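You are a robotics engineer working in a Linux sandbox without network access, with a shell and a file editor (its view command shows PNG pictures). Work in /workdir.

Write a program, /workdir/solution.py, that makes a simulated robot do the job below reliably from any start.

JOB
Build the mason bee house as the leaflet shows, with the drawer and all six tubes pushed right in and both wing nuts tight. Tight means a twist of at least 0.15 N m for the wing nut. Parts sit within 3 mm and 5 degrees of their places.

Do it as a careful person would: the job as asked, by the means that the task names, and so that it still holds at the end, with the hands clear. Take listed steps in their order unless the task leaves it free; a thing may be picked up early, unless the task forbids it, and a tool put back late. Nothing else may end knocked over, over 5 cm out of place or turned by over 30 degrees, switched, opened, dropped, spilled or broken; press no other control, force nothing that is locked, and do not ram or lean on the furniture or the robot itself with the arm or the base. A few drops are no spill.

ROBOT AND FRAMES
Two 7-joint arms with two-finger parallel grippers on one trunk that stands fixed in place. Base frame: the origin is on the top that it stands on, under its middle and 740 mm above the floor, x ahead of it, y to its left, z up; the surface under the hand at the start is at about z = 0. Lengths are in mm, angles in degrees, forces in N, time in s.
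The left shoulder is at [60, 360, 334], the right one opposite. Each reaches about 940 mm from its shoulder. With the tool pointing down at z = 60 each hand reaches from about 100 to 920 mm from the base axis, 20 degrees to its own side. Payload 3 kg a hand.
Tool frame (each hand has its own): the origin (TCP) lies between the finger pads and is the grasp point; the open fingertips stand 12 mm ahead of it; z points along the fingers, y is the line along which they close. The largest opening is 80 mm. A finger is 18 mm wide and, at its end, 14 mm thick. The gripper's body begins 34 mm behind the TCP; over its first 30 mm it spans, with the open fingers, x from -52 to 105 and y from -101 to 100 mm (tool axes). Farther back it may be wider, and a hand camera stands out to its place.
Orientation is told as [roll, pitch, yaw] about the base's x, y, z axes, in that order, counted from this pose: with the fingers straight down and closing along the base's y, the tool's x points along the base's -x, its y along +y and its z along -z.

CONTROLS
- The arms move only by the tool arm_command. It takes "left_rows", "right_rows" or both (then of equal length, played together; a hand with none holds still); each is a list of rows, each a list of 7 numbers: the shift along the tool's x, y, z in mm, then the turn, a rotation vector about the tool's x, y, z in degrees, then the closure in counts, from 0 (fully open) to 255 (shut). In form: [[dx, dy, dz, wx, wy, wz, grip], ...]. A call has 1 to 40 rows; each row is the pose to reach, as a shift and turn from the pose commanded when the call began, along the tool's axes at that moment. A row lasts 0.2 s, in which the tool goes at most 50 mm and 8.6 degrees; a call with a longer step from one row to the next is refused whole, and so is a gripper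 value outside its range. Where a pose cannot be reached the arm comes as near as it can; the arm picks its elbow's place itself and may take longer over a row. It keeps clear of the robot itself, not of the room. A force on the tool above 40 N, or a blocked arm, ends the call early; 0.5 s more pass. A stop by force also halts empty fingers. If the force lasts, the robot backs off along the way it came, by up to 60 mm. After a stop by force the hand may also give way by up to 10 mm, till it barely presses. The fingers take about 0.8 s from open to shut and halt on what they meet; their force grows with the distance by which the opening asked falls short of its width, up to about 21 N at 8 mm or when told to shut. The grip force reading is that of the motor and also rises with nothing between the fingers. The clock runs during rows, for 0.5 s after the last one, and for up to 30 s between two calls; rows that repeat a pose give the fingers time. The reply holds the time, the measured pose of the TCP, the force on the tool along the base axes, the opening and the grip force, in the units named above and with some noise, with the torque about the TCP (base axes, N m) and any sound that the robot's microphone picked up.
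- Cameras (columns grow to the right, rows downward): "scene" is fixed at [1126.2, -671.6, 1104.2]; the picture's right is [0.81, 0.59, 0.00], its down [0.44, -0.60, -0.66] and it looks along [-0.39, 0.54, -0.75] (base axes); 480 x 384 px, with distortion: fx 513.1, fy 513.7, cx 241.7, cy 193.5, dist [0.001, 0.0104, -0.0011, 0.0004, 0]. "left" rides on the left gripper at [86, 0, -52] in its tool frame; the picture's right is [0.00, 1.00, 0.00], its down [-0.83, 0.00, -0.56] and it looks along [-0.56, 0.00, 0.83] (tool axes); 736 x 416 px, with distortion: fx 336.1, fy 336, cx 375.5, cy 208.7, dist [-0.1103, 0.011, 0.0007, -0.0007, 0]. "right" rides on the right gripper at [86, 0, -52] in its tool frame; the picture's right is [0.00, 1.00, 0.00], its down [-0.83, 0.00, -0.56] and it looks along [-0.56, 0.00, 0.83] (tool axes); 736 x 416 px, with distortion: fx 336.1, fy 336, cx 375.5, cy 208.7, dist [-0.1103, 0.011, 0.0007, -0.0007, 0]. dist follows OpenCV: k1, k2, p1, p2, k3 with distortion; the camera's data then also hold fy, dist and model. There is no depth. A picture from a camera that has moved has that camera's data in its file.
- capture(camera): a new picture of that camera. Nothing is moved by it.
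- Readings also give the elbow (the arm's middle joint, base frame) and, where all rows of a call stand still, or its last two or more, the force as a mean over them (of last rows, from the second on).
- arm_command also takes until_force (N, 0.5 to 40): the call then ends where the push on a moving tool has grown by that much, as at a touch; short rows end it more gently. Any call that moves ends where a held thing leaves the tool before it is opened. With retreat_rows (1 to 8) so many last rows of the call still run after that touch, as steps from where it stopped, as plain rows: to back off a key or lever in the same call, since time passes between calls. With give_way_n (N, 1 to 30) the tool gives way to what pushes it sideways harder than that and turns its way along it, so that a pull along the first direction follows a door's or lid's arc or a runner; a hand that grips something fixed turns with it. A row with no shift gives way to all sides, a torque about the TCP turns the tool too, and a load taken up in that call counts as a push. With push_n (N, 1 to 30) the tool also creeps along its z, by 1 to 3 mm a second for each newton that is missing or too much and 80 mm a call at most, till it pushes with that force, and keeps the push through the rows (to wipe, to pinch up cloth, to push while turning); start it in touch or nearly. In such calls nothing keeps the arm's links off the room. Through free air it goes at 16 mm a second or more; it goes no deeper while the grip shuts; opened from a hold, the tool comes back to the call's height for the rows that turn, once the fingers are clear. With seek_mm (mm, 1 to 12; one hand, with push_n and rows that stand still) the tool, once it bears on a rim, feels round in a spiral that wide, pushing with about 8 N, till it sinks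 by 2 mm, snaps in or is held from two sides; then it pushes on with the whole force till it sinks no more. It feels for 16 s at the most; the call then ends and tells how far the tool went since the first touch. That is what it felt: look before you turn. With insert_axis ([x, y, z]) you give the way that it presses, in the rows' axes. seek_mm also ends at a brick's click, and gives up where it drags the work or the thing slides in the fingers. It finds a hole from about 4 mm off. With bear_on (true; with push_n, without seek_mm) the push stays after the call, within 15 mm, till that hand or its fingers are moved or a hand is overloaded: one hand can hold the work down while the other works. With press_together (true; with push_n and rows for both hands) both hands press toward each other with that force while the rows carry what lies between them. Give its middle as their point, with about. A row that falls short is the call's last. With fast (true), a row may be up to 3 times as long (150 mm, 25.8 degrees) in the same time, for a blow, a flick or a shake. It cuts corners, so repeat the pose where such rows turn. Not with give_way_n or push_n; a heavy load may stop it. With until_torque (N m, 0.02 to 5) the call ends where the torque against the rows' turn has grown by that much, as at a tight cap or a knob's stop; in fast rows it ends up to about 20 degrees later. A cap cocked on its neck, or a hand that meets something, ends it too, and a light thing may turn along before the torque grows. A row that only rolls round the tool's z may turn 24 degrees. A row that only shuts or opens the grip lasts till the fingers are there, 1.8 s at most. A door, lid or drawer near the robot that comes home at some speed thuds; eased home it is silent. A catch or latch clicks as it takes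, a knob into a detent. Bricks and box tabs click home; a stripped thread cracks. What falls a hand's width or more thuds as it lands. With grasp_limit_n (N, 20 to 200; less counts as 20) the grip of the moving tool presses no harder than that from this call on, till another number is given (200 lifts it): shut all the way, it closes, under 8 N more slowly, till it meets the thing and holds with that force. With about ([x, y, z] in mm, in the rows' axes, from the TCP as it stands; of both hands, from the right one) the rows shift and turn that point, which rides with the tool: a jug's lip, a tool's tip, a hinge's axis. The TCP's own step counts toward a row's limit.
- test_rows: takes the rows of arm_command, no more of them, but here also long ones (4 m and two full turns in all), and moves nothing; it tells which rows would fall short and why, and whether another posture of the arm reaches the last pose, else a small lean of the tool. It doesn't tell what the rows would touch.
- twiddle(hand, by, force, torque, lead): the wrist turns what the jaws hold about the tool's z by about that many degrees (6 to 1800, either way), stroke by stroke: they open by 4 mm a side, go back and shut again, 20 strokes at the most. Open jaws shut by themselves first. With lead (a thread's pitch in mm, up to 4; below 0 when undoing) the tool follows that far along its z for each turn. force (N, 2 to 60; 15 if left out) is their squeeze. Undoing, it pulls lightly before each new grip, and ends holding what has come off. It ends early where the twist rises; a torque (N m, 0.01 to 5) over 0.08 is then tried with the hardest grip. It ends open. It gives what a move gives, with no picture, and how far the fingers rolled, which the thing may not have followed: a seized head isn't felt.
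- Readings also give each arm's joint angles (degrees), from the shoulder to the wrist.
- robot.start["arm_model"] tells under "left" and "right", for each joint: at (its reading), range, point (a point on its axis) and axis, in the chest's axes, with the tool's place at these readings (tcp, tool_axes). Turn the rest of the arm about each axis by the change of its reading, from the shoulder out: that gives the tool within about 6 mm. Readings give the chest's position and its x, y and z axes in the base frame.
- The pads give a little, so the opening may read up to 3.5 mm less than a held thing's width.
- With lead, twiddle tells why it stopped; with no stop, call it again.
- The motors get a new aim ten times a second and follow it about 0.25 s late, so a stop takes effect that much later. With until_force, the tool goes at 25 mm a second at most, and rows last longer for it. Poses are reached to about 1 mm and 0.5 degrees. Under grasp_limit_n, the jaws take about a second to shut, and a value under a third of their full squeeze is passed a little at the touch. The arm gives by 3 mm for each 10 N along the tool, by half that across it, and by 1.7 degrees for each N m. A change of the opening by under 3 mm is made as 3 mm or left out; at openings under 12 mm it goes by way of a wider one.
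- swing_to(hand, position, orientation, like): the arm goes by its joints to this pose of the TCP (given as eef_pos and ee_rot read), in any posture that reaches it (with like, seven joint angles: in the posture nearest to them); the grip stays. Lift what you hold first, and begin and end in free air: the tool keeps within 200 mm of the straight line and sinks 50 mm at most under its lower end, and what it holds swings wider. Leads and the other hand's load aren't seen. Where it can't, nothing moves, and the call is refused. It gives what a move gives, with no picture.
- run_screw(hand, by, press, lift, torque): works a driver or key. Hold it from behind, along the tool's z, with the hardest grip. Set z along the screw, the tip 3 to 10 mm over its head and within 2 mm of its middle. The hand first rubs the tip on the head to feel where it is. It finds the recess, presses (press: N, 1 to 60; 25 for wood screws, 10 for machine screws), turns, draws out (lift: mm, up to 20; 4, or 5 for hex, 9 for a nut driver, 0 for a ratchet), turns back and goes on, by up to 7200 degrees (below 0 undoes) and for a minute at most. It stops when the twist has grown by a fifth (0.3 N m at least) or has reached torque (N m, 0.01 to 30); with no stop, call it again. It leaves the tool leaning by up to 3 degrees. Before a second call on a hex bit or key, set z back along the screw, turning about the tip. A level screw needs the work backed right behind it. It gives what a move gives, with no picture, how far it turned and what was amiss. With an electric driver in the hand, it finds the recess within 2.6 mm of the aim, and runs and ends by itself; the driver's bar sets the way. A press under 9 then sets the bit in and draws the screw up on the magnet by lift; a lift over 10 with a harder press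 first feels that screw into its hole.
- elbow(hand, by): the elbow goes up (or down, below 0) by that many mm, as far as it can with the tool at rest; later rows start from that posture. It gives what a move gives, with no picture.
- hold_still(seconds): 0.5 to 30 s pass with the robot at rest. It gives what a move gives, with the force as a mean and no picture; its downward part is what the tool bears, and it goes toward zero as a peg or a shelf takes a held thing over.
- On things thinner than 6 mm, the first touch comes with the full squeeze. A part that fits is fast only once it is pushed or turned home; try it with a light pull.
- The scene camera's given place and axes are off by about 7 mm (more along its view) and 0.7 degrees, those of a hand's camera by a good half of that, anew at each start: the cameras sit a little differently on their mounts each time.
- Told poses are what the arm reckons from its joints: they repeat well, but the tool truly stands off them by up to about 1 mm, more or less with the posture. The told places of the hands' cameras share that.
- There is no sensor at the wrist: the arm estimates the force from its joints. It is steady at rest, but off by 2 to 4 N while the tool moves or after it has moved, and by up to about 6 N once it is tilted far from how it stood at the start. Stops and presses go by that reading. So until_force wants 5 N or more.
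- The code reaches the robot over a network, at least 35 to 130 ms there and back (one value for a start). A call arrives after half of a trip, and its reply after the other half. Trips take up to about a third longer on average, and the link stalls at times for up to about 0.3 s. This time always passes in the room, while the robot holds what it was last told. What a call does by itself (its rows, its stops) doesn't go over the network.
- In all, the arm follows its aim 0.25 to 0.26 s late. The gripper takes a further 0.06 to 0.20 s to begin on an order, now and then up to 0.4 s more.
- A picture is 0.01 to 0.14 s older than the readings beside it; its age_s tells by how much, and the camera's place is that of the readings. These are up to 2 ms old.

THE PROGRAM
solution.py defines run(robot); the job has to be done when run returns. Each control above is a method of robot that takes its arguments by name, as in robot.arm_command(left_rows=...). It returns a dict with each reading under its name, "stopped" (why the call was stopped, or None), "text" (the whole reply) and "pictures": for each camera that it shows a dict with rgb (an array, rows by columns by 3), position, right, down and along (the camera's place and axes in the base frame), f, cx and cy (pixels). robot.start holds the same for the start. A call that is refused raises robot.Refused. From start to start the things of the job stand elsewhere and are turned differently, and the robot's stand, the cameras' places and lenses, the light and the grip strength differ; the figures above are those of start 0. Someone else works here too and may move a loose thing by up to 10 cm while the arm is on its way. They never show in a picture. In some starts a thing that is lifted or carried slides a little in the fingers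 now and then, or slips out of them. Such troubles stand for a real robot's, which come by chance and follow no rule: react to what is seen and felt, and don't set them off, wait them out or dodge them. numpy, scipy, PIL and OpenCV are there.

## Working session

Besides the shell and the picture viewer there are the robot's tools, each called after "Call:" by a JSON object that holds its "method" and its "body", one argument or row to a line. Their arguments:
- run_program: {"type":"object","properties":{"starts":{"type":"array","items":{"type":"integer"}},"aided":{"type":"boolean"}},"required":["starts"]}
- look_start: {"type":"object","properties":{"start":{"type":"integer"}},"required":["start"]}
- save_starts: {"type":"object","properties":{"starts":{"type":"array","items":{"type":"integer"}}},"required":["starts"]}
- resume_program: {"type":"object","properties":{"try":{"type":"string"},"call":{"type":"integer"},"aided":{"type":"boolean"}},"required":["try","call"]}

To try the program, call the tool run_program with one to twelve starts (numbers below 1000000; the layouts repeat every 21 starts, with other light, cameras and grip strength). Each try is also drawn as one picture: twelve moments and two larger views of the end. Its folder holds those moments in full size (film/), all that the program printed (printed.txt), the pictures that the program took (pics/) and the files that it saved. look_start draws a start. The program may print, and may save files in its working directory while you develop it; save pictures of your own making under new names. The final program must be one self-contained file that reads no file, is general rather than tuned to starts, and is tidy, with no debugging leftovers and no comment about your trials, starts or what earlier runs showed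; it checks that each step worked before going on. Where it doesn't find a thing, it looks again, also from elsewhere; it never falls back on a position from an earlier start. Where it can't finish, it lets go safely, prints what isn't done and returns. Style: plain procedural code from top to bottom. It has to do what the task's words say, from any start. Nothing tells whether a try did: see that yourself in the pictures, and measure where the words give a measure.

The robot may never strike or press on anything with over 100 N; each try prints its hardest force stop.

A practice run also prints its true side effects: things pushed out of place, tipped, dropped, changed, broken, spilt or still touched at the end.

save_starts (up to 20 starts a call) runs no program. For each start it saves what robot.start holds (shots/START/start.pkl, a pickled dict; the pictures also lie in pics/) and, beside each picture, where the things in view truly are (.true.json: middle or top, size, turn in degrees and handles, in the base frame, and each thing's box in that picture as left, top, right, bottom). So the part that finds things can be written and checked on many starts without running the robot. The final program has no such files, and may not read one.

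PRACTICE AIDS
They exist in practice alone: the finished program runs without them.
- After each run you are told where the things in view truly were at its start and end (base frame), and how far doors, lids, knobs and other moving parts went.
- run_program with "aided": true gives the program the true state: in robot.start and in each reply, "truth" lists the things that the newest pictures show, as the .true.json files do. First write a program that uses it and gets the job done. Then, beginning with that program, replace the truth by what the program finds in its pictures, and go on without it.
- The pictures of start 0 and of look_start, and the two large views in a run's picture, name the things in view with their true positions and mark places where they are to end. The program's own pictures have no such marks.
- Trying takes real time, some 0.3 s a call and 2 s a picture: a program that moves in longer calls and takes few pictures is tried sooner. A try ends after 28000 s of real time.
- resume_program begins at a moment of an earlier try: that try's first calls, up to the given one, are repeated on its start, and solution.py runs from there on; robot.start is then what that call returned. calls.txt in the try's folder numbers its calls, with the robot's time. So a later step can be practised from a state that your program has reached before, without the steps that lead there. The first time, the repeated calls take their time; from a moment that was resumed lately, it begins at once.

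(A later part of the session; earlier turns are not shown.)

```bash
cd /workdir && cat src/c_eye.py src/d_find.py
```

```text
# ---------------------------------------------------------------- pictures and edge fitting

CAMERA = shift(86, 0, -52)
CAMERA[:3, :3] = np.array([[0, 1, 0], [-0.8265, 0, -0.5629], [-0.5629, 0, 0.8265]]).T


def look(hand):
    """A picture of the hand's camera, with all that is needed to measure in it."""
    order("hold_still", seconds=0.5)
    picture = ROBOT["robot"].capture(camera=hand)["pictures"][hand]
    return make_view(hand, picture, tool_of(hand), gap_of(hand))


def make_view(hand, picture, tool, gap):
    told = shift(*picture["position"])
    told[:3, :3] = Rotation.from_matrix(np.array([picture[k] for k in ("right", "down", "along")]).T).as_matrix()
    light = cv2.GaussianBlur(np.sqrt(picture["rgb"].astype(np.float32) + 10), (0, 0), 0.8)
    tint = 2 * np.log(light[..., [0, 2]] / light[..., [1]])
    return {"hand": hand, "told": told, "tool": tool, "gap": gap, "light": light, "tint": tint,
            "focus": np.array([picture["f"], picture["fy"]]), "centre": np.array([picture["cx"], picture["cy"]]),
            "dist": np.array(picture["dist"])}


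def camera_of(view):
    return view["told"] @ MOUNT[view["hand"]]


def project(view, points):
    """The pixels at which points show. Those behind the camera or far aside fall outside the picture."""
    local = apply(inverse(camera_of(view)), points)
    x, y = np.moveaxis(local[..., :2] / np.maximum(local[..., 2:], 1e-3), -1, 0)
    k1, k2, p1, p2, k3 = view["dist"]
    r = np.minimum(x * x + y * y, 3)
    scale = 1 + r * (k1 + r * (k2 + r * k3))
    bent = [x * scale + 2 * p1 * x * y + p2 * (r + 2 * x * x), y * scale + p1 * (r + 2 * y * y) + 2 * p2 * x * y]
    return np.clip(np.stack(bent, -1) * view["focus"] + view["centre"], -1e4, 1e4)


def sample(image, pixels):
    pixels = pixels.astype(np.float32)
    return cv2.remap(image, pixels[..., 0], pixels[..., 1], cv2.INTER_LINEAR, borderMode=cv2.BORDER_REPLICATE)


def in_picture(view, pixels, margin=4):
    return ((pixels > margin) & (pixels < np.array(view["light"].shape[1::-1]) - 1 - margin)).all(-1)


def hidden(points, eye, boxes, grow):
    """Which points the boxes hide from the eye."""
    way = eye - points
    way[np.abs(way) < 1e-9] = 1e-9
    a = (boxes[:, :, 0] - grow - points[:, None]) / way[:, None]
    b = (boxes[:, :, 1] + grow - points[:, None]) / way[:, None]
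    enter, leave = np.minimum(a, b).max(2), np.maximum(a, b).min(2)
    return ((enter < leave) & (leave > 0) & (enter < 1)).any(1)


def own_edges(model, eye):
    """The edge points and directions that a shape shows to an eye, in the shape's frame."""
    points, ways = [model["points"]], [model["ways"]]
    for middle, axis, radius, half in model["rods"]:
        along, sight = np.eye(3)[axis], eye - middle
        out = sight - along * sight[axis]
        near = min(radius / np.linalg.norm(out), 1)
        out /= np.linalg.norm(out)
        for side in (-1, 1):
            rim = middle + radius * (near * out + side * np.sqrt(1 - near ** 2) * np.cross(along, out))
            flank = line_edges([rim - along * (half - 1), rim + along * (half - 1)], min(3, half / 3))
            ring, ring_ways = ring_edges(middle + side * half * along, axis, radius, 28)
            shown = ((ring - middle) @ out > near * radius) | (side * sight[axis] > half)
            points += [flank[0], ring[shown]]
            ways += [flank[1], ring_ways[shown]]
    points, ways = np.vstack(points), np.vstack(ways)
    shown = ~hidden(points, eye, model["boxes"], -0.15)
    return points[shown], ways[shown]


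def shown_edges(view, name, pose):
    """The edge points and directions of a thing at a pose that neither the fingers nor other things hide."""
    eye = camera_of(view)[:3, 3]
    points, ways = own_edges(shape_of(name), apply(inverse(pose), eye))
    points, ways = apply(pose, points), ways @ pose[:3, :3].T
    shown = in_picture(view, project(view, points))
    points, ways = points[shown], ways[shown]
    covers = [(view["tool"], finger_boxes(view["gap"]), 0.8)]
    covers += [(at, shape_of(n)["solid"], -0.4) for n, at in PLACE.items() if n != name and n not in BOARDS]
    covers += [(view["tool"] @ grasp, shape_of(n)["solid"], 0.5) for hand, (n, grasp) in HELD.items()
               if n != name and hand == view["hand"]]
    for at, boxes, grow in covers:
        shown = ~hidden(apply(inverse(at), points), apply(inverse(at), eye), boxes, grow)
        points, ways = points[shown], ways[shown]
    return points, ways


def match_edges(view, name, pose, reach):
    """For each shown edge point: how far off the picture's edge lies, how strong it is, and that offset's slope."""
    points, ways = shown_edges(view, name, pose)
    pixels = project(view, points)
    along = project(view, points + ways) - pixels
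    length = np.linalg.norm(along, axis=1)
    keep = length > 0.25
    if keep.sum() < 4:
        return np.zeros((0, 3)), np.zeros(0), np.zeros(0), np.zeros((0, 3))
    points, pixels, along = points[keep], pixels[keep], along[keep] / length[keep, None]
    across = np.c_[-along[:, 1], along[:, 0]]
    steps = np.arange(-reach - 1.5, reach + 1.6, 0.5)
    cuts = pixels[:, None] + steps[:, None] * across[:, None]
    profile = sum(sample(view["light"], cuts + a * along[:, None]) for a in (-1.5, 0, 1.5))
    contrast = 2 * np.linalg.norm(profile[:, 2:] - profile[:, :-2], axis=2) / profile.mean((1, 2))[:, None]
    steps = steps[1:-1]
    peak = (contrast[:, 1:-1] >= contrast[:, 2:]) & (contrast[:, 1:-1] > contrast[:, :-2])
    merit = peak * np.sqrt(contrast[:, 1:-1]) * np.exp(-0.7 * (steps[1:-1] / reach) ** 2)
    best, row = merit.argmax(1) + 1, np.arange(len(points))
    a, b, c = contrast[row, best - 1], contrast[row, best], contrast[row, best + 1]
    offset = steps[best] + 0.5 * np.clip(0.5 * (a - c) / np.minimum(a - 2 * b + c, -1e-9), -1, 1)
    slope = np.stack([((project(view, points + 0.1 * e) - pixels) * across).sum(1) / 0.1 for e in np.eye(3)], 1)
    return points, offset, np.where(merit.max(1) > 0, b, 0), slope


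def leverage(points, slope, pose):
    """How shifts and turns of a frame, along its own axes, move edge points across the picture."""
    return np.hstack([slope @ pose[:3, :3], np.radians(np.cross(points - pose[:3, 3], slope)) @ pose[:3, :3]])


def adjust(views, poses, freedom, reaches, cameras=()):
    """Moves things, and the named hands' cameras on their mounts, till their edges meet those in the pictures.

    freedom tells how far each of a thing's three shifts and three turns may be expected to be off.
    """
    names, poses = list(poses), dict(poses)
    stiffness = 1 / np.r_[np.tile(freedom, len(names)), np.tile([3, 3, 3, 0.4, 0.4, 0.4], len(cameras))] ** 2
    total = np.zeros(len(stiffness))
    for reach in reaches:
        slopes, offsets, weights = [], [], []
        for view in views:
            for i, name in enumerate(names):
                points, offset, contrast, slope = match_edges(view, name, poses[name], reach)
                rows = np.zeros((len(points), len(total)))
                rows[:, 6 * i:6 * i + 6] = leverage(points, slope, poses[name] @ shift(*shape_of(name)["middle"]))
                if view["hand"] in cameras:
                    k = 6 * (len(names) + cameras.index(view["hand"]))
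                    rows[:, k:k + 6] = -leverage(points, slope, camera_of(view))
                slopes.append(rows)
                offsets.append(offset)
                weights.append(np.clip((contrast - 0.02) / 0.13, 0, 1))
        slopes, offsets, weights = np.vstack(slopes), np.concatenate(offsets), np.concatenate(weights)
        step = np.zeros(len(total))
        for scale in np.geomspace(reach / 2, max(0.5, reach / 6), 5):
            trust = weights / (1 + ((offsets - slopes @ step) / scale) ** 2)
            step = np.linalg.solve(slopes.T @ (slopes * trust[:, None]) + np.diag(stiffness),
                                   slopes.T @ (trust * offsets) - stiffness * total)
        total += step
        moves = [shift(*s[:3]) @ turn(*s[3:]) for s in step.reshape(-1, 6)]
        for name, move in zip(names, moves):
            middle = shift(*shape_of(name)["middle"])
            poses[name] = poses[name] @ middle @ move @ inverse(middle)
        for hand, move in zip(cameras, moves[len(names):]):
            MOUNT[hand] = MOUNT[hand] @ move
    return poses


def agreement(views, name, pose):
    """The share of a thing's shown edge points that lie on an edge of the pictures; 0 if hardly any show."""
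    met = [(np.abs(offset) < 1.1) * np.clip(contrast / 0.08, 0, 1) * (contrast > 0.03)
           for _, offset, contrast, _ in (match_edges(view, name, pose, 3) for view in views)]
    met = np.concatenate(met)
    return met.mean() if len(met) > 25 else 0.0


STANDING = (10, 10, 0.3, 0.1, 0.1, 10)
LOOSE = (10, 10, 5, 5, 5, 10)
FREEDOM = {"shell": STANDING, "tube board": STANDING, "roof board": STANDING, "leaflet": (10, 10, 10, 1, 5, 5)}


def fit(views, name, pose, freedom=STANDING, reaches=(8, 5, 3, 2, 2)):
    pose = adjust(views, {name: pose}, freedom, reaches)[name]
    return pose, agreement(views, name, pose)


def view_pose(turned, target, distance):
    """The tool's pose, turned like the one given, that has the target a little above the middle of its picture."""
    pose = turned.copy()
    pose[:3, 3] = target - turned[:3, :3] @ apply(CAMERA, (0, -0.12 * distance, distance))
    return pose


# ---------------------------------------------------------------- finding things
# A thing is sought by its level edges and its colours, in plans that the pictures give of these levels.

CELL = 2.5
ORANGE, PALE, BROWN = (0.38, -0.44), (0.22, -0.3), (0.27, -0.3)      # log(red / green), log(blue / green)
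GREEN, YELLOW, BLUE = (-0.39, -0.3), (0.23, -1.15), (-0.25, 0.16)


def patch(xs, ys, z):
    return np.array([(x, y, z) for x in xs for y in ys], float)


# kind -> height of its origin at rest, the turn after which it looks the same, levels of its edges, its colours
LOOKS = {
    "shell": (0, 360, (135,), [(ORANGE, patch((-70, 70), range(-70, 80, 20), 135)),
                               (ORANGE, patch(range(-50, 51, 20), (76,), 135))]),
    "roof": (8, 180, (10, 25.5), [(GREEN, patch((-80, -40, 40, 80), (-85, -40, 40, 85), 10))]),
    "block": (7, 180, (66, 83.2), [(PALE, patch((-52, -25, 25, 52), (-42, -15, 15, 42), 66))]),
    "drawer": (7, 360, (23.8, 25.6), [(YELLOW, patch(range(-50, 51, 10), (-26.5,), 25.6)),
                                      (PALE, patch(range(-50, 51, 20), (46,), 23.8))]),
    "guard": (8, 180, (87,), [(GREEN, patch(range(-60, 61, 8), (0,), 87))]),
    "tube": (22.5, 180, (0,), [(BROWN, patch((-2, 2), range(-55, 56, 10), 0))]),
    "tube board": (0, 180, (7.5,), [(BLUE, patch((-95, -30, 30, 95), (-145, -70, 0, 70, 145), 7.5))]),
    "roof board": (0, 180, (7.5,), [(BLUE, patch((-110, -40, 40, 110), (-150, -70, 0, 70, 150), 7.5))]),
    "leaflet": (0, 360, (0, 87.4, 167.8), [(GREEN, patch((80, 100, 120), (13, 23, 33), 44))]),
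}
RECLINED = turn(-28, 0, 0)


def table_tint(views):
    """The tint of the brighter, nearly white part of what the views show of the work area."""
    spots = patch(range(250, 600, 8), range(-450, 450, 8), 0)
    tints = []
    for view in views:
        pixels = project(view, spots)
        pixels = pixels[None, in_picture(view, pixels)]
        tint, light = sample(view["tint"], pixels)[0], sample(view["light"], pixels)[0, :, 1]
        plain = np.abs(tint).max(1) < 0.27
        tints.append(tint[plain & (light > np.median(light[plain]))])
    return np.median(np.vstack(tints), 0)


def free_pixels(view, names=(), grow=2):
    """Where the picture shows neither the fingers, nor what they hold, nor the named things."""
    mask = np.full(view["light"].shape[:2], 255, np.uint8)
    covers = [(view["tool"], finger_boxes(view["gap"]))] + [(PLACE[n], shape_of(n)["solid"]) for n in names]
    if view["hand"] in HELD:
        name, grasp = HELD[view["hand"]]
        covers.append((view["tool"] @ grasp, shape_of(name)["solid"]))
    for pose, boxes in covers:
        for box in boxes:
            pixels = project(view, apply(pose, skin([box + [-grow, grow]], 40)))
            cv2.fillConvexPoly(mask, cv2.convexHull(pixels.astype(np.int32)), 0)
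    return (cv2.erode(mask, np.ones((5, 5)), borderValue=0) > 0).astype(np.float32)


def plan_grid(centre, reach):
    steps = [np.arange(-int(r / CELL), int(r / CELL) + 1) * CELL + c for c, r in zip(centre, reach)]
    return np.stack(np.meshgrid(*steps, [0.0], indexing="ij"), -1)[:, :, 0]


def plan_of(views, masks, grid, height, measure):
    """The mean over the views of what a measure gives on a level, seen from above."""
    total, count = 0, 0.3
    for view, mask in zip(views, masks):
        pixels = project(view, grid + (0, 0, height))
        shown = sample(mask, pixels)[..., None]
        total, count = total + shown * measure(view, pixels), count + shown
    return (total / count).astype(np.float32)


def edge_measure(view, pixels):
    """The edges' strength and direction, the latter as twice their angle."""
    plan = np.log(sample(view["light"], pixels))
    a, b = (cv2.Sobel(plan, cv2.CV_32F, *axis) / 2 for axis in ((0, 1), (1, 0)))
    size = np.sqrt((a * a + b * b).sum(2)) + 1e-6
    doubled = np.dstack([(b * b - a * a).sum(2), -2 * (a * b).sum(2)])
    return doubled * (np.minimum(size / 0.2, 1) / size ** 2)[..., None]


def likeness(tint, colour):
    return np.exp(-0.5 * ((tint - colour) ** 2).sum(-1) / (0.05 + 0.16 * np.linalg.norm(colour)) ** 2)


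def candidates(views, name, centre, reach, count, rest=None):
    """The likeliest poses of a thing that stands within reach of a centre, best first."""
    kind = kind_of(name)
    usual, period, levels, colours = LOOKS[kind]
    rest = usual if rest is None else rest
    stance = RECLINED if kind == "leaflet" else np.eye(4)
    points, ways = own_edges(SHAPES[kind], apply(inverse(stance), (0, 0, 1e4)))
    points, ways = apply(stance, points), ways @ stance[:3, :3].T
    level = np.abs(points[:, 2:] - levels)
    chosen = ((level.min(1) < 0.3) & (np.abs(ways[:, 2]) < 0.1)).nonzero()[0]
    chosen = chosen[np.linspace(0, len(chosen) - 1, 70).astype(int)]
    points, level = points[chosen], level[chosen].argmin(1)
    angles = np.degrees(np.arctan2(ways[chosen, 1], ways[chosen, 0]))
    rim = int(np.linalg.norm(points[:, :2], axis=1).max() / CELL) + 3
    grid = plan_grid(centre, np.add(reach, rim * CELL))
    covers = [n for n in PLACE if n != name and n not in BOARDS + TUBES + NUTS]
    masks = [free_pixels(view, covers, -2) for view in views]
    edges = []
    for height in levels:
        field = cv2.GaussianBlur(plan_of(views, masks, grid, rest + height, edge_measure), (0, 0), 0.8)
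        edges.append([field @ np.float32([np.cos(a), np.sin(a)]) for a in np.radians(np.arange(0, 360, 20))])
    paints = [plan_of(views, masks, grid, rest + spots[0, 2],
                      lambda v, pixels: likeness(sample(v["tint"], pixels) - WHITE[v["hand"]], colour)[..., None])[..., 0]
              for colour, spots in colours]
    rows, columns = np.array(grid.shape[:2]) - 2 * rim
    best, best_yaw = np.full((rows, columns), -9, np.float32), np.zeros((rows, columns))
    painted = np.vstack([spots for _, spots in colours])
    for yaw in range(0, period, 3):
        layers = [[edges[k][int(round((a + yaw) / 10)) % 18] for k, a in zip(level, angles)],
                  [paint for paint, (_, spots) in zip(paints, colours) for _ in spots]]
        score = 0
        for weight, plans, spots in zip((1, 0.5), layers, (points, painted)):
            votes = np.zeros((rows, columns), np.float32)
            for plan, (i, j) in zip(plans, np.round(apply(turn(0, 0, yaw), spots)[:, :2] / CELL).astype(int) + rim):
                votes += plan[i:i + rows, j:j + columns]
            score = score + weight * votes / len(spots)
        best_yaw[score > best] = yaw
        best = np.maximum(best, score)
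    found = []
    for _ in range(count):
        i, j = np.unravel_index(best.argmax(), best.shape)
        found.append((flat(*grid[i + rim, j + rim, :2], rest, best_yaw[i, j]) @ stance, best[i, j]))
        best[max(i - 5, 0):i + 6, max(j - 5, 0):j + 6] = -9
    return found


def clutter(view, mask):
    """Where the picture has sharp edges of all directions close together, apart from those of the boards."""
    mask = mask.copy()
    for name in BOARDS:
        rims = apply(PLACE[name], box_edges(shape_of(name)["boxes"], 2)[0])
        for x, y in project(view, rims).astype(int):
            cv2.circle(mask, (x, y), 2, 0, -1)
    a, b = (cv2.Sobel(np.log(view["light"]), cv2.CV_32F, *axis) / 2 for axis in ((1, 0), (0, 1)))
    size = np.sqrt((a * a + b * b).sum(2)) + 1e-6
    weight = mask * np.clip((size - 0.06) / 0.2, 0, 1) / size ** 2
    width = view["focus"][0] * 7 / camera_of(view)[2, 3]
    xx, xy, yy = (cv2.GaussianBlur(part.sum(2) * weight, (0, 0), width) for part in (a * a, a * b, b * b))
    return (xx + yy - np.hypot(xx - yy, 2 * xy)) * width / 6


def nut_spots(views, centre, reach, count):
    """Places where something small lies on the table or a board, the most striking first."""
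    grid = plan_grid(centre, reach)
    masks = [free_pixels(view, [n for n in PLACE if n not in BOARDS + NUTS], 3) for view in views]
    for view, mask in zip(views, masks):
        view["clutter"] = clutter(view, mask)
    score = plan_of(views, masks, grid, 10, lambda v, pixels: np.sqrt(sample(v["clutter"], pixels).clip(0))[..., None])
    score = cv2.GaussianBlur(score, (0, 0), 1)
    near = [(np.abs(apply(inverse(PLACE[name]), grid)[..., :2]) < shape_of(name)["high"][:2] + 130).all(2)
            for name in BOARDS]
    score[~(near[0] | near[1])] = 0
    for hand in HANDS:
        score[np.linalg.norm(grid[..., :2] - ROBOT[hand]["points"][0, :2], axis=2) < 150] = 0
    spots = []
    for _ in range(count):
        i, j = np.unravel_index(score.argmax(), score.shape)
        spots.append((grid[i, j], score[i, j]))
        score[np.linalg.norm(grid - grid[i, j], axis=2) < 24] = 0
    return spots


def hole_darkness(views, pose):
    """How much darker the block's holes are than the wood between them, if it has this pose."""
    darkness = []
    for view in views:
        sight = apply(inverse(pose), camera_of(view)[:3, 3]) - (0, -50, 33)
        spots = [project(view, apply(pose, np.add(HOLES, (aside, 0, 0)))) for aside in (0, 15)]
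        shown = sample(free_pixels(view, [n for n in PLACE if n != "block" and n not in BOARDS], -3), spots[0][None])[0] > 0.5
        if -sight[1] > 0.12 * np.linalg.norm(sight) and shown.sum() > 2:
            hole, wood = (sample(view["light"], pixels[None, shown]).mean() for pixels in spots)
            darkness.append(np.log(wood / hole))
    return np.median(darkness) if darkness else None


def ground_at(spot):
    """The height of the table or the board at a spot."""
    on = [(np.abs(apply(inverse(PLACE[name]), spot)[..., :2]) < shape_of(name)["high"][:2]).all(-1) for name in BOARDS]
    return 8.0 * (on[0] | on[1])


def resting(views, name, pose):
    """Fits a thing's pose. If it lies level at a height where things rest, it is taken to be exactly there."""
    if name in TUBES:
        racked = "rack" not in PLACE or (np.abs(apply(inverse(PLACE["rack"]), pose[:3, 3])[:2] + (0, 88)) < (92, 30)).all()
        return fit(views, name, flat(*pose[:2, 3], 22.5 if racked else ground_at(pose[:3, 3]) + 6.5, yaw_of(pose)))
    pose, score = fit(views, name, pose, FREEDOM.get(name, LOOSE))
    for height in (0, 8):
        if lean_of(pose) < 1.5 and abs(pose[2, 3] - height) < 3.5:
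            return fit(views, name, flat(*pose[:2, 3], height, yaw_of(pose)), reaches=(3, 2))
    return pose, score


def find(views, name, centre, reach):
    """Looks for a thing in the views and notes its pose. Tells whether it was found."""
    fits = []
    for pose, _ in candidates(views, name, centre, reach, 12 if name in TUBES else 3) if views else ():
        pose, score = resting(views, name, pose)
        twins = [apply(inverse(PLACE[n]), pose[:3, 3]) for n in TUBES if name in TUBES and n != name and n in PLACE]
        if all((np.abs(twin) > (10, 100, 20)).any() for twin in twins):
            fits.append((score, pose))
    score, pose = max(fits, key=lambda entry: entry[0], default=(0, None))
    if score < 0.55:
        return False
    if name == "block":
        front, back = hole_darkness(views, pose), hole_darkness(views, pose @ turn(0, 0, 180))
        if front is None and back is None:
            return False
        if (0.1 if front is None else front) < (0.1 if back is None else back):
            pose = resting(views, name, pose @ turn(0, 0, 180))[0]
    put(name, pose)
    return True
```

```bash
cd /workdir && cat src/e_plan.py src/f_look.py src/g_hand.py
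```

```text
# ---------------------------------------------------------------- planning

BLOCK_HOME = shift(0, 19.5, 47.7)
HOMES = {"drawer": shift(0, -52.5, 11.7), "block": BLOCK_HOME, "guard": shift(0, -71.7, 47.7), "roof": shift(0, 0, 135)}
TUBE_HOMES = [shift(x, -15, z - 0.7) for x, _, z in HOLES]      # in the block's frame, the lower row first


def grasps(width, opening, points, turns):
    """Grasps: the tool's pose in the thing's frame, the width between the pads and the opening to come with."""
    return [(shift(*point) @ aimed(*angles), width, opening) for angles in turns for point in points]


ACROSS, ALONG = ((0, 0), (180, 0)), ((90, 0), (-90, 0))
GRASPS = {
    "shell": grasps(12, 34, [(x, 76.5, 118) for x in (0, 15, -15)], ACROSS),
    "drawer": grasps(25.5, 35, [(0, -35.7, 25)], ACROSS),
    "block": grasps(17.8, 38, [(0, 0, 80)], ALONG) + grasps(17.8, 38, [(0, 15, 80), (0, -15, 80)], ALONG),
    "guard": grasps(6, 26, [(0, 0, 84), (20, 0, 84), (-20, 0, 84)], ACROSS),
    "roof": grasps(20, 40, [(0, 0, 24), (0, 20, 24), (0, -20, 24)], ALONG),
    "tube": grasps(13, 19, [(0, -59.5, 3)], [(90, 33), (90, 26), (90, 40)]),
}
MOVING_GRASPS = dict(GRASPS, drawer=GRASPS["drawer"] + grasps(5.1, 15, [(-57.2, 10, 25), (57.2, 10, 25)], ALONG))

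# kind -> where it begins to enter the house and where it is let go, as shifts from its home
WAYS = {"drawer": ((0, -78.5, 1.8), (0, -27, 0.6)), "block": ((0, 0, 87.5), (0, 0, 0)),
        "guard": ((0, 0, 87.5), (0, 0, 0)), "roof": ((0, 0, 21), (0, 0, 0)), "tube": ((0, -95, 0.9), (0, -37, 0.7))}
# kind -> the point that is pushed on, and the leans of the tool that can do it
PUSHES = {"drawer": ((0, -48.5, 13), (35, 25, 45)), "tube": ((0, -60, 0), (58, 65))}
FINGER_EDGE = shift(9, 0, 12)


def put(name, pose):
    """Notes where a thing is. The parts that are built in go with the shell."""
    PLACE[name] = pose
    if name == "shell":
        PLACE.update({part: pose @ local for part, local in FITTED.items()})


def without(name, test, *arguments, **options):
    """What a test gives if a thing is out of the way."""
    stood = PLACE.pop(name)
    result = test(*arguments, **options)
    PLACE[name] = stood
    return result


def hands_for(name):
    """The hands, the one whose shoulder is nearer to the thing first."""
    return sorted(HANDS, key=lambda hand: np.linalg.norm(ROBOT[hand]["points"][0] - middle_of(name)))


def takings(name, table, hands=None):
    """The hands and grasps by which a thing can be taken, each with the pose that the thing is then said to have."""
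    poses = [PLACE[name]]
    if kind_of(name) == "tube":
        way = poses[0][:3, 1]
        level = flat(*poses[0][:3, 3], np.degrees(np.arctan2(-way[0], way[1]))) @ turn(np.degrees(way[2]), 0, 0)
        poses = [level, level @ turn(0, 0, 180)]
    for hand in hands or hands_for(name):
        for grasp in table[kind_of(name)]:
            for pose in poses:
                if passable(hand, [raised(pose @ grasp[0], 55), pose @ grasp[0]], grasp[2], (name,)):
                    yield hand, grasp, pose


def way_in(name):
    """The direction in which a part goes in, in its own frame."""
    return np.array([0, 1, 0] if kind_of(name) in PUSHES else [0, 0, -1])


def on_way(name, home, depth):
    """The part's pose when it has entered the house by so much."""
    return PLACE["shell"] @ home @ shift(*WAYS[kind_of(name)][0] + depth * way_in(name))


def plan_part(name, home, spare=5):
    """A taking with which the part can also be built in, or None."""
    way = [on_way(name, home, -16), PLACE["shell"] @ home @ shift(*WAYS[kind_of(name)][1])]
    if load_room(name, way[0], ("shell", *FITTED, *BOARDS)) < 5 + spare / 2:
        return None
    for hand, grasp, pose in takings(name, GRASPS):
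        if without(name, passable, hand, [at @ grasp[0] for at in way], grasp[2], spare=spare):
            return hand, grasp, pose
    return None


def plan_push(name, home, hands=HANDS, spare=5):
    """A hand, and its pose when its shut fingers have pushed the part home, or None."""
    point, leans = PUSHES[kind_of(name)]
    end = PLACE["shell"] @ home @ shift(*point)
    back = shift(*end[:3, 1] * (WAYS[kind_of(name)][1][1] - 15))
    for hand in hands:
        for lean in leans:
            pose = end @ aimed(90, lean) @ inverse(FINGER_EDGE)
            if without(name, passable, hand, [back @ pose, pose], 0, spare=spare):
                return hand, pose
    return None


def drawer_goes_in(spare):
    return bool(plan_part("drawer", HOMES["drawer"], spare) and plan_push("drawer", HOMES["drawer"], spare=spare))


def rest_goes_in(spare):
    """Whether all the parts after the drawer can be built in, with the shell standing as it does."""
    end = PLACE["shell"] @ BLOCK_HOME @ shift(0, -75, 18) @ aimed(90, 58)
    if solve(hands_for(TUBES[0])[0], end, spare=spare) is None:
        return False
    places, fitted = dict(PLACE), dict(FITTED)
    fine = True
    for name, home in [("drawer", HOMES["drawer"]), ("block", BLOCK_HOME), (TUBES[0], BLOCK_HOME @ TUBE_HOMES[0]),
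                       (TUBES[5], BLOCK_HOME @ TUBE_HOMES[2]), ("guard", HOMES["guard"]), ("roof", HOMES["roof"])]:
        if fine and name != "drawer" and name not in FITTED:
            plan = plan_part(name, home, spare)
            fine = bool(plan and (name not in TUBES or plan_push(name, home, plan[:1], spare)))
        FITTED.setdefault(name, home)
        put("shell", PLACE["shell"])
    PLACE.update(places)
    FITTED.clear()
    FITTED.update(fitted)
    return fine


def free_places(name, stance):
    """Poses on and between the boards where a thing has room, the roomier and nearer ones first."""
    frame = PLACE["tube board"]
    corners = np.vstack([apply(inverse(frame) @ PLACE[board], shape_of(board)["points"]) for board in BOARDS])
    body = apply(stance, shape_of(name)["skin"])
    low, high = body.min(0), body.max(0)
    foot = patch(*[np.linspace(a, b, int((b - a) / 12) + 2) for a, b in zip(low[:2], high[:2])], 7)
    edge = max(20, 0.9 * (high - low)[:2].min() / 2)
    skip = (name, *FITTED) if name == "shell" else (name,)
    found = []
    for spot in apply(frame, patch(*[np.arange(a + edge, b - edge, 17) for a, b in
                                     zip(corners.min(0)[:2], corners.max(0)[:2])], 0)):
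        ground = ground_at(spot)
        if distances(np.array([[*spot[:2], ground + 7]]), skip + BOARDS * bool(ground))[0] < edge:
            continue
        for yaw in range(0, 360, 15 if name == "shell" else 30):
            pose = flat(*spot[:2], ground, yaw_of(frame) + yaw)
            room = distances(apply(pose, foot), skip + BOARDS * bool(ground)).min()
            if room > 9 and (ground_at(apply(pose, foot * 1.05)) == ground).all():
                moved, turned = apart(PLACE[name], pose @ stance)
                found.append((moved + 0.3 * turned - 4 * min(room, 30), pose @ stance))
    return [pose for _, pose in sorted(found, key=lambda entry: entry[0])]


def plan_move(name, goal):
    """A taking and a height at which a thing can be moved to a pose, or None."""
    way = [between(PLACE[name], goal, share) for share in np.linspace(0, 1, 11)]
    for lift in (7, 16, 30, 45, 105):
        if min(load_room(name, raised(pose, lift), FITTED if name == "shell" else ()) for pose in way) > 5:
            for hand, grasp, _ in takings(name, MOVING_GRASPS):
                tools = [raised(pose, lift) @ grasp[0] for pose in way] + [goal @ grasp[0]]
                if without(name, passable, hand, tools, grasp[2]):
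                    return hand, grasp, lift
            return None
    return None


def plan_place(name, need, stance=np.eye(4)):
    """A pose of a thing at which a need is met, with the move that takes it there, or None."""
    start = PLACE[name]
    places = free_places(name, stance)
    for spare in (14, 8):
        for goal in places:
            put(name, goal)
            fine = need(spare)
            put(name, start)
            move = fine and plan_move(name, goal)
            if move:
                return goal, *move
    return None


# ---------------------------------------------------------------- looking round

AREA = (430, 0), (370, 560)
OVERVIEW = (470, 230, 180), (480, 200, 90), (480, 170, -90)
SECOND_OVERVIEW = (380, 330, 180), (420, 60, 135), (560, 260, 135)


def overviews(spots):
    """Views of the whole table. Each free hand takes its camera to the spots on its own side."""
    views = []
    for hand, side in zip(HANDS, (1, -1)):
        if not busy(hand):
            make_way(hand)
            open_to(hand, 80)
            for x, y, heading in spots:
                pose = aimed(heading * side, 24)
                pose[:3, 3] = (x, y * side, 440) - pose[:3, :3] @ CAMERA[:3, 3]
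                if travel(hand, pose):
                    views.append(look(hand))
            park(hand)
    return views


def views_round(spot, distance=380, count=3):
    """Views of a spot from several sides, taken by a free hand."""
    views = []
    for hand in sorted(HANDS, key=lambda h: np.linalg.norm(ROBOT[h]["points"][0] - spot)):
        if busy(hand) or views:
            continue
        make_way(hand)
        open_to(hand, 80)
        for heading in (180, 60, -60, 120, -120, 0):
            pose = view_pose(aimed(heading, 0), spot, distance)
            if len(views) < count and passable(hand, [pose], 80, room=15) and travel(hand, pose):
                views.append(look(hand))
    return views


def search(name, views, centre, reach):
    """Finds a thing in the views at hand, else from nearer by, else in new views of the whole table."""
    if views:
        if find(views, name, centre, reach):
            return True
        centre = candidates(views, name, centre, reach, 1)[0][0][:2, 3]
    if find(views_round(np.r_[centre, 30]), name, centre, (170, 170)):
        return True
    return find(overviews(OVERVIEW + SECOND_OVERVIEW), name, *AREA)


def find_again(name):
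    return search(name, [], middle_of(name)[:2], None)


def survey():
    """Finds everything on the table, and how the cameras sit on their mounts."""
    views = overviews(OVERVIEW)
    for hand in HANDS:
        WHITE[hand] = table_tint([view for view in views if view["hand"] == hand])
    for name in ("shell", "roof", "block", "drawer"):
        PLACE[name] = candidates(views, name, *AREA, 1)[0][0]
    PLACE.update(adjust(views, PLACE, (5, 5, 2, 2, 2, 3), (12, 12, 8, 5, 3, 2, 2), HANDS))
    if not all(search(name, views, *AREA) for name in ("leaflet", "shell", "roof", "guard", "block", "drawer", *TUBES)):
        return False
    tubes = np.mean([middle_of(name) for name in TUBES], 0)
    if not (search("tube board", views, tubes[:2], (110, 110))
            and search("roof board", views, middle_of("guard")[:2], (190, 190))):
        return False
    if apply(inverse(PLACE["tube board"]), tubes)[1] > 0:
        PLACE["tube board"] = PLACE["tube board"] @ turn(0, 0, 180)
    PLACE["rack"] = PLACE["tube board"]
    PLACE.update(zip(TUBES, sorted((PLACE[name] for name in TUBES), key=lambda at: -apart(at, PLACE["shell"])[0])))
    for name, (spot, _) in zip(NUTS, nut_spots(views, *AREA, 2)):
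        PLACE[name] = shift(*spot[:2], ground_at(spot))
    return True


def front_view(hand, distance=230):
    """A view down on the house's front, by this hand if it can get there, or None."""
    target = apply(PLACE["shell"], (0, -70, 70))
    for hand in (hand, other(hand)):
        for heading, lean in ((90, 58), (90, 45), (-90, 15), (0, 25), (180, 25)):
            pose = view_pose(PLACE["shell"] @ aimed(heading, lean), target, distance)
            if not busy(hand) and passable(hand, [pose], gap_of(hand), room=12):
                make_way(hand)
                if travel(hand, pose):
                    return look(hand)
    return None


def still_there(view, name):
    """Tells whether a thing shows about where it is thought to be, and notes its exact pose."""
    pose, score = fit([view], name, PLACE[name], (10, 10, 0.3, 0.3, 0.3, 10), (12, 8, 5, 3, 2, 2))
    if score > 0.45:
        put(name, pose)
    return score > 0.45


def still_held(view):
    """Tells whether the hand's load shows in its fingers, and notes how it sits there."""
    name, grasp = HELD[view["hand"]]
    pose, score = fit([view], name, view["tool"] @ grasp, (3, 3, 3, 3, 3, 3), (12, 8, 5, 3, 2, 2))
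    if score > 0.45:
        HELD[view["hand"]] = name, inverse(view["tool"]) @ pose
    return score > 0.45


def short_of_home(view, name, home):
    """How far a part in the house is from its home along its way in, or None if it doesn't show there."""
    way = way_in(name)
    freedom = (*(0.6 + 2.4 * np.abs(way)), 0.3, 0.3, 0.3) if way[1] else (1.5, 1.5, 3, 2, 2, 1)
    starts = [PLACE["shell"] @ home @ shift(*-out * way) for out in range(0, 46 if way[1] else 23, 3)]
    pose, score = max((fit([view], name, start, freedom, (4, 2, 2)) for start in starts), key=lambda f: f[1])
    if score < 0.5:
        return None
    PLACE[name] = pose
    corners = shape_of(name)["skin"]
    return ((corners - apply(inverse(PLACE["shell"] @ home) @ pose, corners)) @ way).max()


# ---------------------------------------------------------------- handling

def take(hand, name, grasp):
    """Takes hold of a thing, after a last look from just above it."""
    local, width, opening = grasp
    make_way(hand)
    open_to(hand, opening)
    if not travel(hand, raised(PLACE[name] @ local, 55)) or not still_there(look(hand), name):
        return False
    goal = PLACE[name] @ local
    settle(hand, raised(goal, 28))
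    if glide(hand, goal, 4, until_force=12):
        open_to(hand, 0)
        if -5 < gap_of(hand) - width < 2:
            HELD[hand] = name, inverse(tool_of(hand)) @ PLACE.pop(name)
            return True
        open_to(hand, opening)
    glide(hand, raised(goal, 55))
    return False


def carried(hand, pose):
    """The tool's pose that gives its load this pose."""
    return pose @ inverse(HELD[hand][1])


def let_go(hand, opening):
    """Opens the fingers and lifts them clear."""
    name, grasp = HELD.pop(hand)
    put(name, tool_of(hand) @ grasp)
    open_to(hand, opening)
    tool = tool_of(hand)
    glide(hand, shift(*-25 * PLACE[name][:3, 1]) @ tool if name in TUBES else raised(tool, 45), 15)


def move(name, goal, hand, grasp, lift):
    """Lifts a thing a little and sets it down at another pose."""
    if not take(hand, name, grasp):
        return False
    inside = {part: PLACE.pop(part) for part in FITTED if name == "shell"}
    glide(hand, raised(tool_of(hand), lift + 3), 8)
    start, end = tool_of(hand), raised(carried(hand, goal), lift + 3)
    length, angle = apart(start, end)
    fine = play(hand, [between(start, end, share) for share in eased(int(max(length / 15, angle / 5)) + 2)])
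    glide(hand, raised(tool_of(hand), -lift - 3), 4, until_force=15)
    PLACE.update(inside)
    let_go(hand, grasp[2])
    return still_there(look(hand), name) and fine


def arrange(name, need, stance=np.eye(4)):
    """Moves a thing, if it has to be moved for a need to be met."""
    for _ in range(3):
        if need(6):
            return True
        plan = plan_place(name, need, stance)
        if plan is None:
            return False
        if not move(name, *plan):
            find_again(name)
    return need(5)


def aim(hand):
    """Takes a look at the load and the shell. Tells whether both are about where they are thought to be."""
    view = look(hand)
    return still_held(view) and still_there(view, "shell")


def bring(hand, name, home):
    """Takes the part in the hand along its way into the house, trying a little aside where it doesn't enter."""
    way = way_in(name)
    aside = np.cross((1, 0, 0), way) * (1.4 if way[1] else 0.8)
    if not travel(hand, carried(hand, on_way(name, home, -16))) or not aim(hand):
        return False
    for x, y in ((0, 0), (0, 0), (0, 1), (0, -1), (1, 0), (-1, 0), (0, 2), (0, -2)):
        nudge = shift(*aside * y + (x * np.linalg.norm(aside), 0, 0))
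        settle(hand, carried(hand, on_way(name, home, -5) @ nudge))
        if not aim(hand):
            return False
        settle(hand, carried(hand, on_way(name, home, -4) @ nudge))
        if glide(hand, carried(hand, on_way(name, home, 8) @ nudge), 1.6, until_force=7) and aim(hand):
            if apply(inverse(on_way(name, home, 0)), (tool_of(hand) @ HELD[hand][1])[:3, 3]) @ way > 5:
                end = PLACE["shell"] @ home @ shift(*WAYS[kind_of(name)][1]) @ between(np.eye(4), nudge, 0.5)
                glide(hand, carried(hand, end), 5, until_force=12)
                return apart(tool_of(hand), carried(hand, end))[0] < 2.5
        glide(hand, shift(*-12 * on_way(name, home, 0)[:3, :3] @ way) @ tool_of(hand), 4)
        if not holds(hand) or not aim(hand):
            return False
    return False


def push_home(name, home, hand, goal):
    """Pushes a part in with shut fingers."""
    way = (PLACE["shell"] @ home)[:3, 1]
    out = (PLACE["shell"] @ home)[:3, 3] @ way - PLACE[name][:3, 3] @ way
    make_way(hand)
    open_to(hand, 0)
    if not travel(hand, shift(*-way * (out + 10)) @ goal):
        return False
    glide(hand, shift(*way * 0.5) @ goal, 4, until_force=15)
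    put(name, PLACE["shell"] @ home)
    return glide(hand, shift(*-way * 25) @ tool_of(hand))


def holds(hand):
    """Whether the hand still has its load. If not, it is noted as lying below, and the hand goes up."""
    if hand in HELD and gap_of(hand) < 1.5:
        name, grasp = HELD.pop(hand)
        pose = tool_of(hand) @ grasp
        put(name, flat(*pose[:2, 3], 4, yaw_of(pose)))
        glide(hand, raised(tool_of(hand), 80), 15)
    return hand in HELD


def build_in(name, home):
    """Takes a part and brings it into the house. Gives the hand that did it, or None."""
    for _ in range(4):
        plan = plan_part(name, home)
        if plan is None:
            return None
        hand, grasp, PLACE[name] = plan
        if take(hand, name, grasp):
            glide(hand, raised(tool_of(hand), 30), 8)
            if still_held(look(hand)) and bring(hand, name, home):
                let_go(hand, grasp[2])
                return hand
            order("hold_still", seconds=1)
            if holds(hand):
                return None
        if not find_again(name):
            return None
    return None
```

```bash
cd /workdir && cat dev/hooks.py dev/t1.py dev/t2.py dev/lib.py dev/o_plan.py dev/truth.py dev/build.sh; ls runs runs/013_start10 shots | head -80
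```

```text
import pickle, time, glob, json, os
LOG=[]
_make_view=make_view
def make_view(hand,picture,tool,gap):
    LOG.append(dict(hand=hand,picture=picture,tool=tool,gap=gap,place={k:v.copy() for k,v in PLACE.items()},held=dict(HELD),mount=dict(MOUNT),white=dict(WHITE),fitted=dict(FITTED),t=ROBOT['now']['time_s']))
    v=_make_view(hand,picture,tool,gap); v['id']=len(LOG)-1
    return v
STATES={}; CALLS=[0]
class Counting:
    def __init__(s,r): s.r=r; s.Refused=r.Refused
    def __getattr__(s,k):
        f=getattr(s.r,k)
        def g(**a):
            CALLS[0]+=1
            return f(**a)
        return g
def mark(tag):
    STATES[round(ROBOT['now']['time_s'],1)]=pickle.dumps((tag,GRIP,MOUNT,WHITE,PLACE,HELD,FITTED,{h:ROBOT[h] for h in HANDS},CALLS[0]))
    print(f"MARK {tag} call={CALLS[0]} t={ROBOT['now']['time_s']}")
def dump():
    for l in LOG:
        if 'rgb' in l['picture']:
            l['picture']=dict(l['picture']); l['png']=cv2.imencode('.png',l['picture'].pop('rgb'))[1]
    pickle.dump(LOG,open('log.pkl','wb')); pickle.dump(STATES,open('states.pkl','wb'))
def begin0(robot):
    ROBOT.update(robot=Counting(robot),now=robot.start)
    t=round(robot.start['time_s'],1)
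    if t>1:
        for f in sorted(glob.glob('/workdir/runs/*/states.pkl'))[::-1]:
            S=pickle.load(open(f,'rb')); k=[k for k in S if abs(k-t)<0.25]
            if k:
                tag,*ds,arms,CALLS[0]=pickle.loads(S[k[0]])
                for a,b in zip((GRIP,MOUNT,WHITE,PLACE,HELD,FITTED),ds): a.update(b)
                ROBOT.update(arms); print('resumed',tag,f); return tag
        print('NO STATE',t); raise SystemExit
    for h in HANDS: ROBOT[h]=read_arm(robot.start,h); ROBOT[h]['parked']=solve(h,PARKED[h]); GRIP[h]=0; MOUNT[h]=np.eye(4)
def show(p): return f"({p[0,3]:.1f},{p[1,3]:.1f},{p[2,3]:.1f}|{' '.join(f'{a:.1f}' for a in Rotation.from_matrix(p[:3,:3]).as_euler('xyz',degrees=True))})"
def brief(h,tag=''):
    r=ROBOT['now']
    print(tag,r[h+'_eef_pos'],r[h+'_ee_rot'],'F',r[h+'_ft_force'],'T',r[h+'_wrist_torque'],'gap',r[h+'_finger_gap'],[l[:260] for l in r['text'].split('\n') if l and not l.startswith(('left','right','chest','time','stops so'))])
_order=order
def order(control,**a):
    ok=_order(control,**a)
    if not ok:
        h=a.get('hand') or ('left' if 'left_rows' in a else 'right'); r=ROBOT['now']
        print(f"  STOP c{CALLS[0]} {h} {r[h+'_eef_pos']} F{r[h+'_ft_force']}",str(r['stopped'])[:70])
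    return ok
def _wrap_fit(f,held):
    def g(view,*a):
        get=lambda: HELD[view['hand']][1] if held else PLACE[a[0]]
        b=get().copy(); ok=f(view,*a); n=HELD[view['hand']][0] if held else a[0]
        print(f"  v{view['id']} {'held ' if held else ''}{n} {'' if ok else 'LOST'}{show(inverse(b)@get())} {agreement([view],n,view['tool']@get() if held else get()):.2f}")
        return ok
    return g
still_there=_wrap_fit(still_there,False); still_held=_wrap_fit(still_held,True)
def _trace(name,only_fail=False):
    f=globals()[name]
    def g(*a,**k):
        r=f(*a,**k)
        if not only_fail or not r: print(f"{name}({','.join(x for x in a if isinstance(x,str))}) -> {bool(r)} c{CALLS[0]}")
        return r
    globals()[name]=g
for _n in ('find_again','move','push_home','bring'): _trace(_n)
for _n in ('take','travel','find','survey'): _trace(_n,True)
def run(robot):
    tag=begin0(robot)
    try:
        if not tag:
            survey(); mark('survey')
        arrange('drawer',lambda spare:any(takings('drawer',GRASPS)))
        arrange('shell',drawer_goes_in)
        hand=build_in('drawer',HOMES['drawer'])
        if not hand: return
        still_there(look(hand),'drawer')
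        p=plan_push('drawer',HOMES['drawer'],(hand,other(hand)))
        push_home('drawer',HOMES['drawer'],*p); v=front_view(p[0]); FITTED['drawer']=HOMES['drawer']; put('shell',PLACE['shell']); still_there(v,'shell'); still_there(v,'drawer'); mark('drawer')
        arrange('shell',rest_goes_in); mark('shell')
        hand=build_in('block',HOMES['block'])
        if not hand: return
        v=front_view(hand); still_there(v,'shell'); still_there(v,'block')
        FITTED['block']=inverse(PLACE['shell'])@PLACE['block']; print(show(FITTED['block'])); mark('block')
    finally: dump()
def run(robot):
    tag=begin0(robot)
    try:
        if tag=='block':
            for i,n in enumerate(TUBES): PLACE[n]=flat(633,-355+32*i,22.5,90)
            for n,th in zip(TUBES,TUBE_HOMES):
                home=FITTED['block']@th
                hand=build_in(n,home)
                if not hand: return
                push_home(n,home,*plan_push(n,home,(hand,)))
                v=front_view(hand); S=PLACE['shell']; still_there(v,'shell'); put(n,PLACE['shell']@home); still_there(v,n); FITTED[n]=home
            mark('tubes')
        for n in ('guard','roof'):
            hand=build_in(n,HOMES[n])
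            if not hand: return
            FITTED[n]=HOMES[n]
            v=front_view(hand); still_there(v,'shell'); still_there(v,n); mark(n)
    finally: dump()
import sys,pickle,glob,json,time
sys.path.insert(0,'/workdir/dev')
from sheet import sheet
for f in sorted(glob.glob('/workdir/src/[a-z]_*.py')): exec(compile(open(f).read(),f,'exec'))
def load(run):
    L=pickle.load(open(f'/workdir/runs/{run}/log.pkl','rb'))
    for l in L:
        l['picture']['rgb']=cv2.imdecode(l['png'],1)
    return L
def views_of(L):
    out=[]
    for l in L:
        v=make_view(l['hand'],l['picture'],l['tool'],l['gap']); v['rgb']=l['picture']['rgb']; out.append(v)
    return out
for h in HANDS: MOUNT[h]=np.eye(4)
def show(p): return f"({p[0,3]:.1f},{p[1,3]:.1f},{p[2,3]:.1f}|{' '.join(f'{a:.1f}' for a in Rotation.from_matrix(p[:3,:3]).as_euler('xyz',degrees=True))})"
exec(open('/workdir/dev/truth.py').read())
def truth(start):
    th=[]
    for f in glob.glob(f'/workdir/shots/{start%21}/pics/*.true.json'): th+=json.load(open(f))['things']
    return true_places(th)
def draw(v,poses,scale=1,crop=None,col=(255,0,255)):
    im=cv2.resize(v['rgb'],None,fx=scale,fy=scale,interpolation=cv2.INTER_CUBIC) if scale!=1 else v['rgb'].copy()
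    for n,p in poses.items():
        pts,_=shown_edges(v,n,p)
        for x,y in (project(v,pts)+0.5)*scale-0.5:
            cv2.circle(im,(int(round(x)),int(round(y))),0 if scale<2 else 1,col,-1)
    if crop is not None:
        x,y,w,h=[int(c*scale) for c in crop]; x=max(0,min(x,im.shape[1]-w)); y=max(0,min(y,im.shape[0]-h)); im=im[y:y+h,x:x+w]
    return im
def setup(start):
    st=pickle.load(open(f'/workdir/shots/{start}/start.pkl','rb'))
    ROBOT['now']=dict(st); PLACE.clear(); FITTED.clear(); HELD.clear()
    for h,s in zip(HANDS,(1,-1)):
        ROBOT[h]=read_arm(st,h); ROBOT[h]['parked']=ROBOT['now'][h+'_joint angles']=solve(h,PARKED[h])
    PLACE.update(truth(start))
    PLACE.setdefault('leaflet',flat(280,0,0,90)@RECLINED)
    if 'tube board' not in PLACE:
        c=np.mean([middle_of(n) for n in TUBES],0); PLACE['tube board']=flat(*c[:2],0,yaw_of(PLACE['tube 1']))@shift(0,88,0)
    PLACE['rack']=PLACE['tube board']
def ctx(l):
    PLACE.clear(); PLACE.update(l['place']); HELD.clear(); HELD.update(l['held']); MOUNT.update(l['mount']); WHITE.update(l['white']); FITTED.clear(); FITTED.update(l['fitted'])
def over(L,i,names=None,**k):
    l=L[i]; ctx(l); v=views_of([l])[0]; P={n:p for n,p in PLACE.items() if n not in BOARDS+('leaflet','rack') and (names is None or n in names)}
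    if l['hand'] in HELD: n,g=HELD[l['hand']]; P[n]=l['tool']@g
    return draw(v,P,**k)
exec(open('/workdir/dev/lib.py').read())
for s in map(int,sys.argv[1:]):
    setup(s); S=PLACE['shell']
    out=f"{s} ({S[0,3]:.0f},{S[1,3]:.0f},{yaw_of(S):.0f})"
    def go(name,need):
        global out
        t=time.time()
        if need(7): return
        p=plan_place(name,need)
        out+=f" | {name} {need.__name__[:4]} "+(f"({p[0][0,3]:.0f},{p[0][1,3]:.0f},{yaw_of(p[0]):.0f}) {p[1][0]} {p[3]}" if p else 'NONE')+' %.0fs'%(time.time()-t)
        if p: put(name,p[0])
    go('drawer',lambda spare:any(takings('drawer',GRASPS)))
    go('shell',drawer_goes_in)
    FITTED['drawer']=HOMES['drawer']; put('shell',PLACE['shell'])
    go('shell',rest_goes_in)
    print(out,flush=True)

TRUE_NAMES={"bee house shell":"shell","cocoon drawer":"drawer","nest block":"block","nest tube":"tube","bird guard":"guard","bee house roof":"roof","wing nut":"nut","bee roof board":"roof board","nest tube board":"tube board","bee house leaflet":"leaflet"}
def true_pose(t):
    k=TRUE_NAMES[t['name']]; x,y,z=t['centre']
    if k=='leaflet': return flat(x,y,0,t['yaw'])@shift(0,-96,0)@turn(-28,0,0)
    if k=='tube': return flat(x,y,z+0.5,t['yaw'])
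    if k=='nut':
        return flat(x,y,z,t['yaw'])@turn(90 if t['tilt']>45 else 0,0,0)@shift(0,0,-8.5)
    return flat(x,y,z-t['size'][2]/2,t['yaw'])
def true_places(things):
    out={}; seen=[]
    for t in things:
        if t['name'] not in TRUE_NAMES: continue
        k=TRUE_NAMES[t['name']]
        if any(s[0]==k and np.linalg.norm(np.subtract(s[1],t['centre']))<8 for s in seen): continue
        seen.append((k,t['centre']))
        n=k+' %d'%sum(s[0]==k for s in seen) if k in('tube','nut') else k
        out[n]=true_pose(t)
    return out
#!/bin/bash
# usage: build.sh [tail files]
cd /workdir; cat src/[a-z]_*.py "$@" > solution.py; python3 -c "import ast;ast.parse(open('solution.py').read())"
runs:
002_start20
004_start0
005_start15
006_start15
007_start1
007_start12
007_start18
007_start9
008_start9
009_start10
009_start9
010_start10
011_start10
012_start10
013_start10

runs/013_start10:
calls.txt
film
film.png
log.pkl
pics
printed.txt
solution.py
states.pkl

shots:
0
1
10
11
12
13
14
15
16
17
18
19
2
20
21
22
23
3
39
4
5
6
60
7
8
9
```

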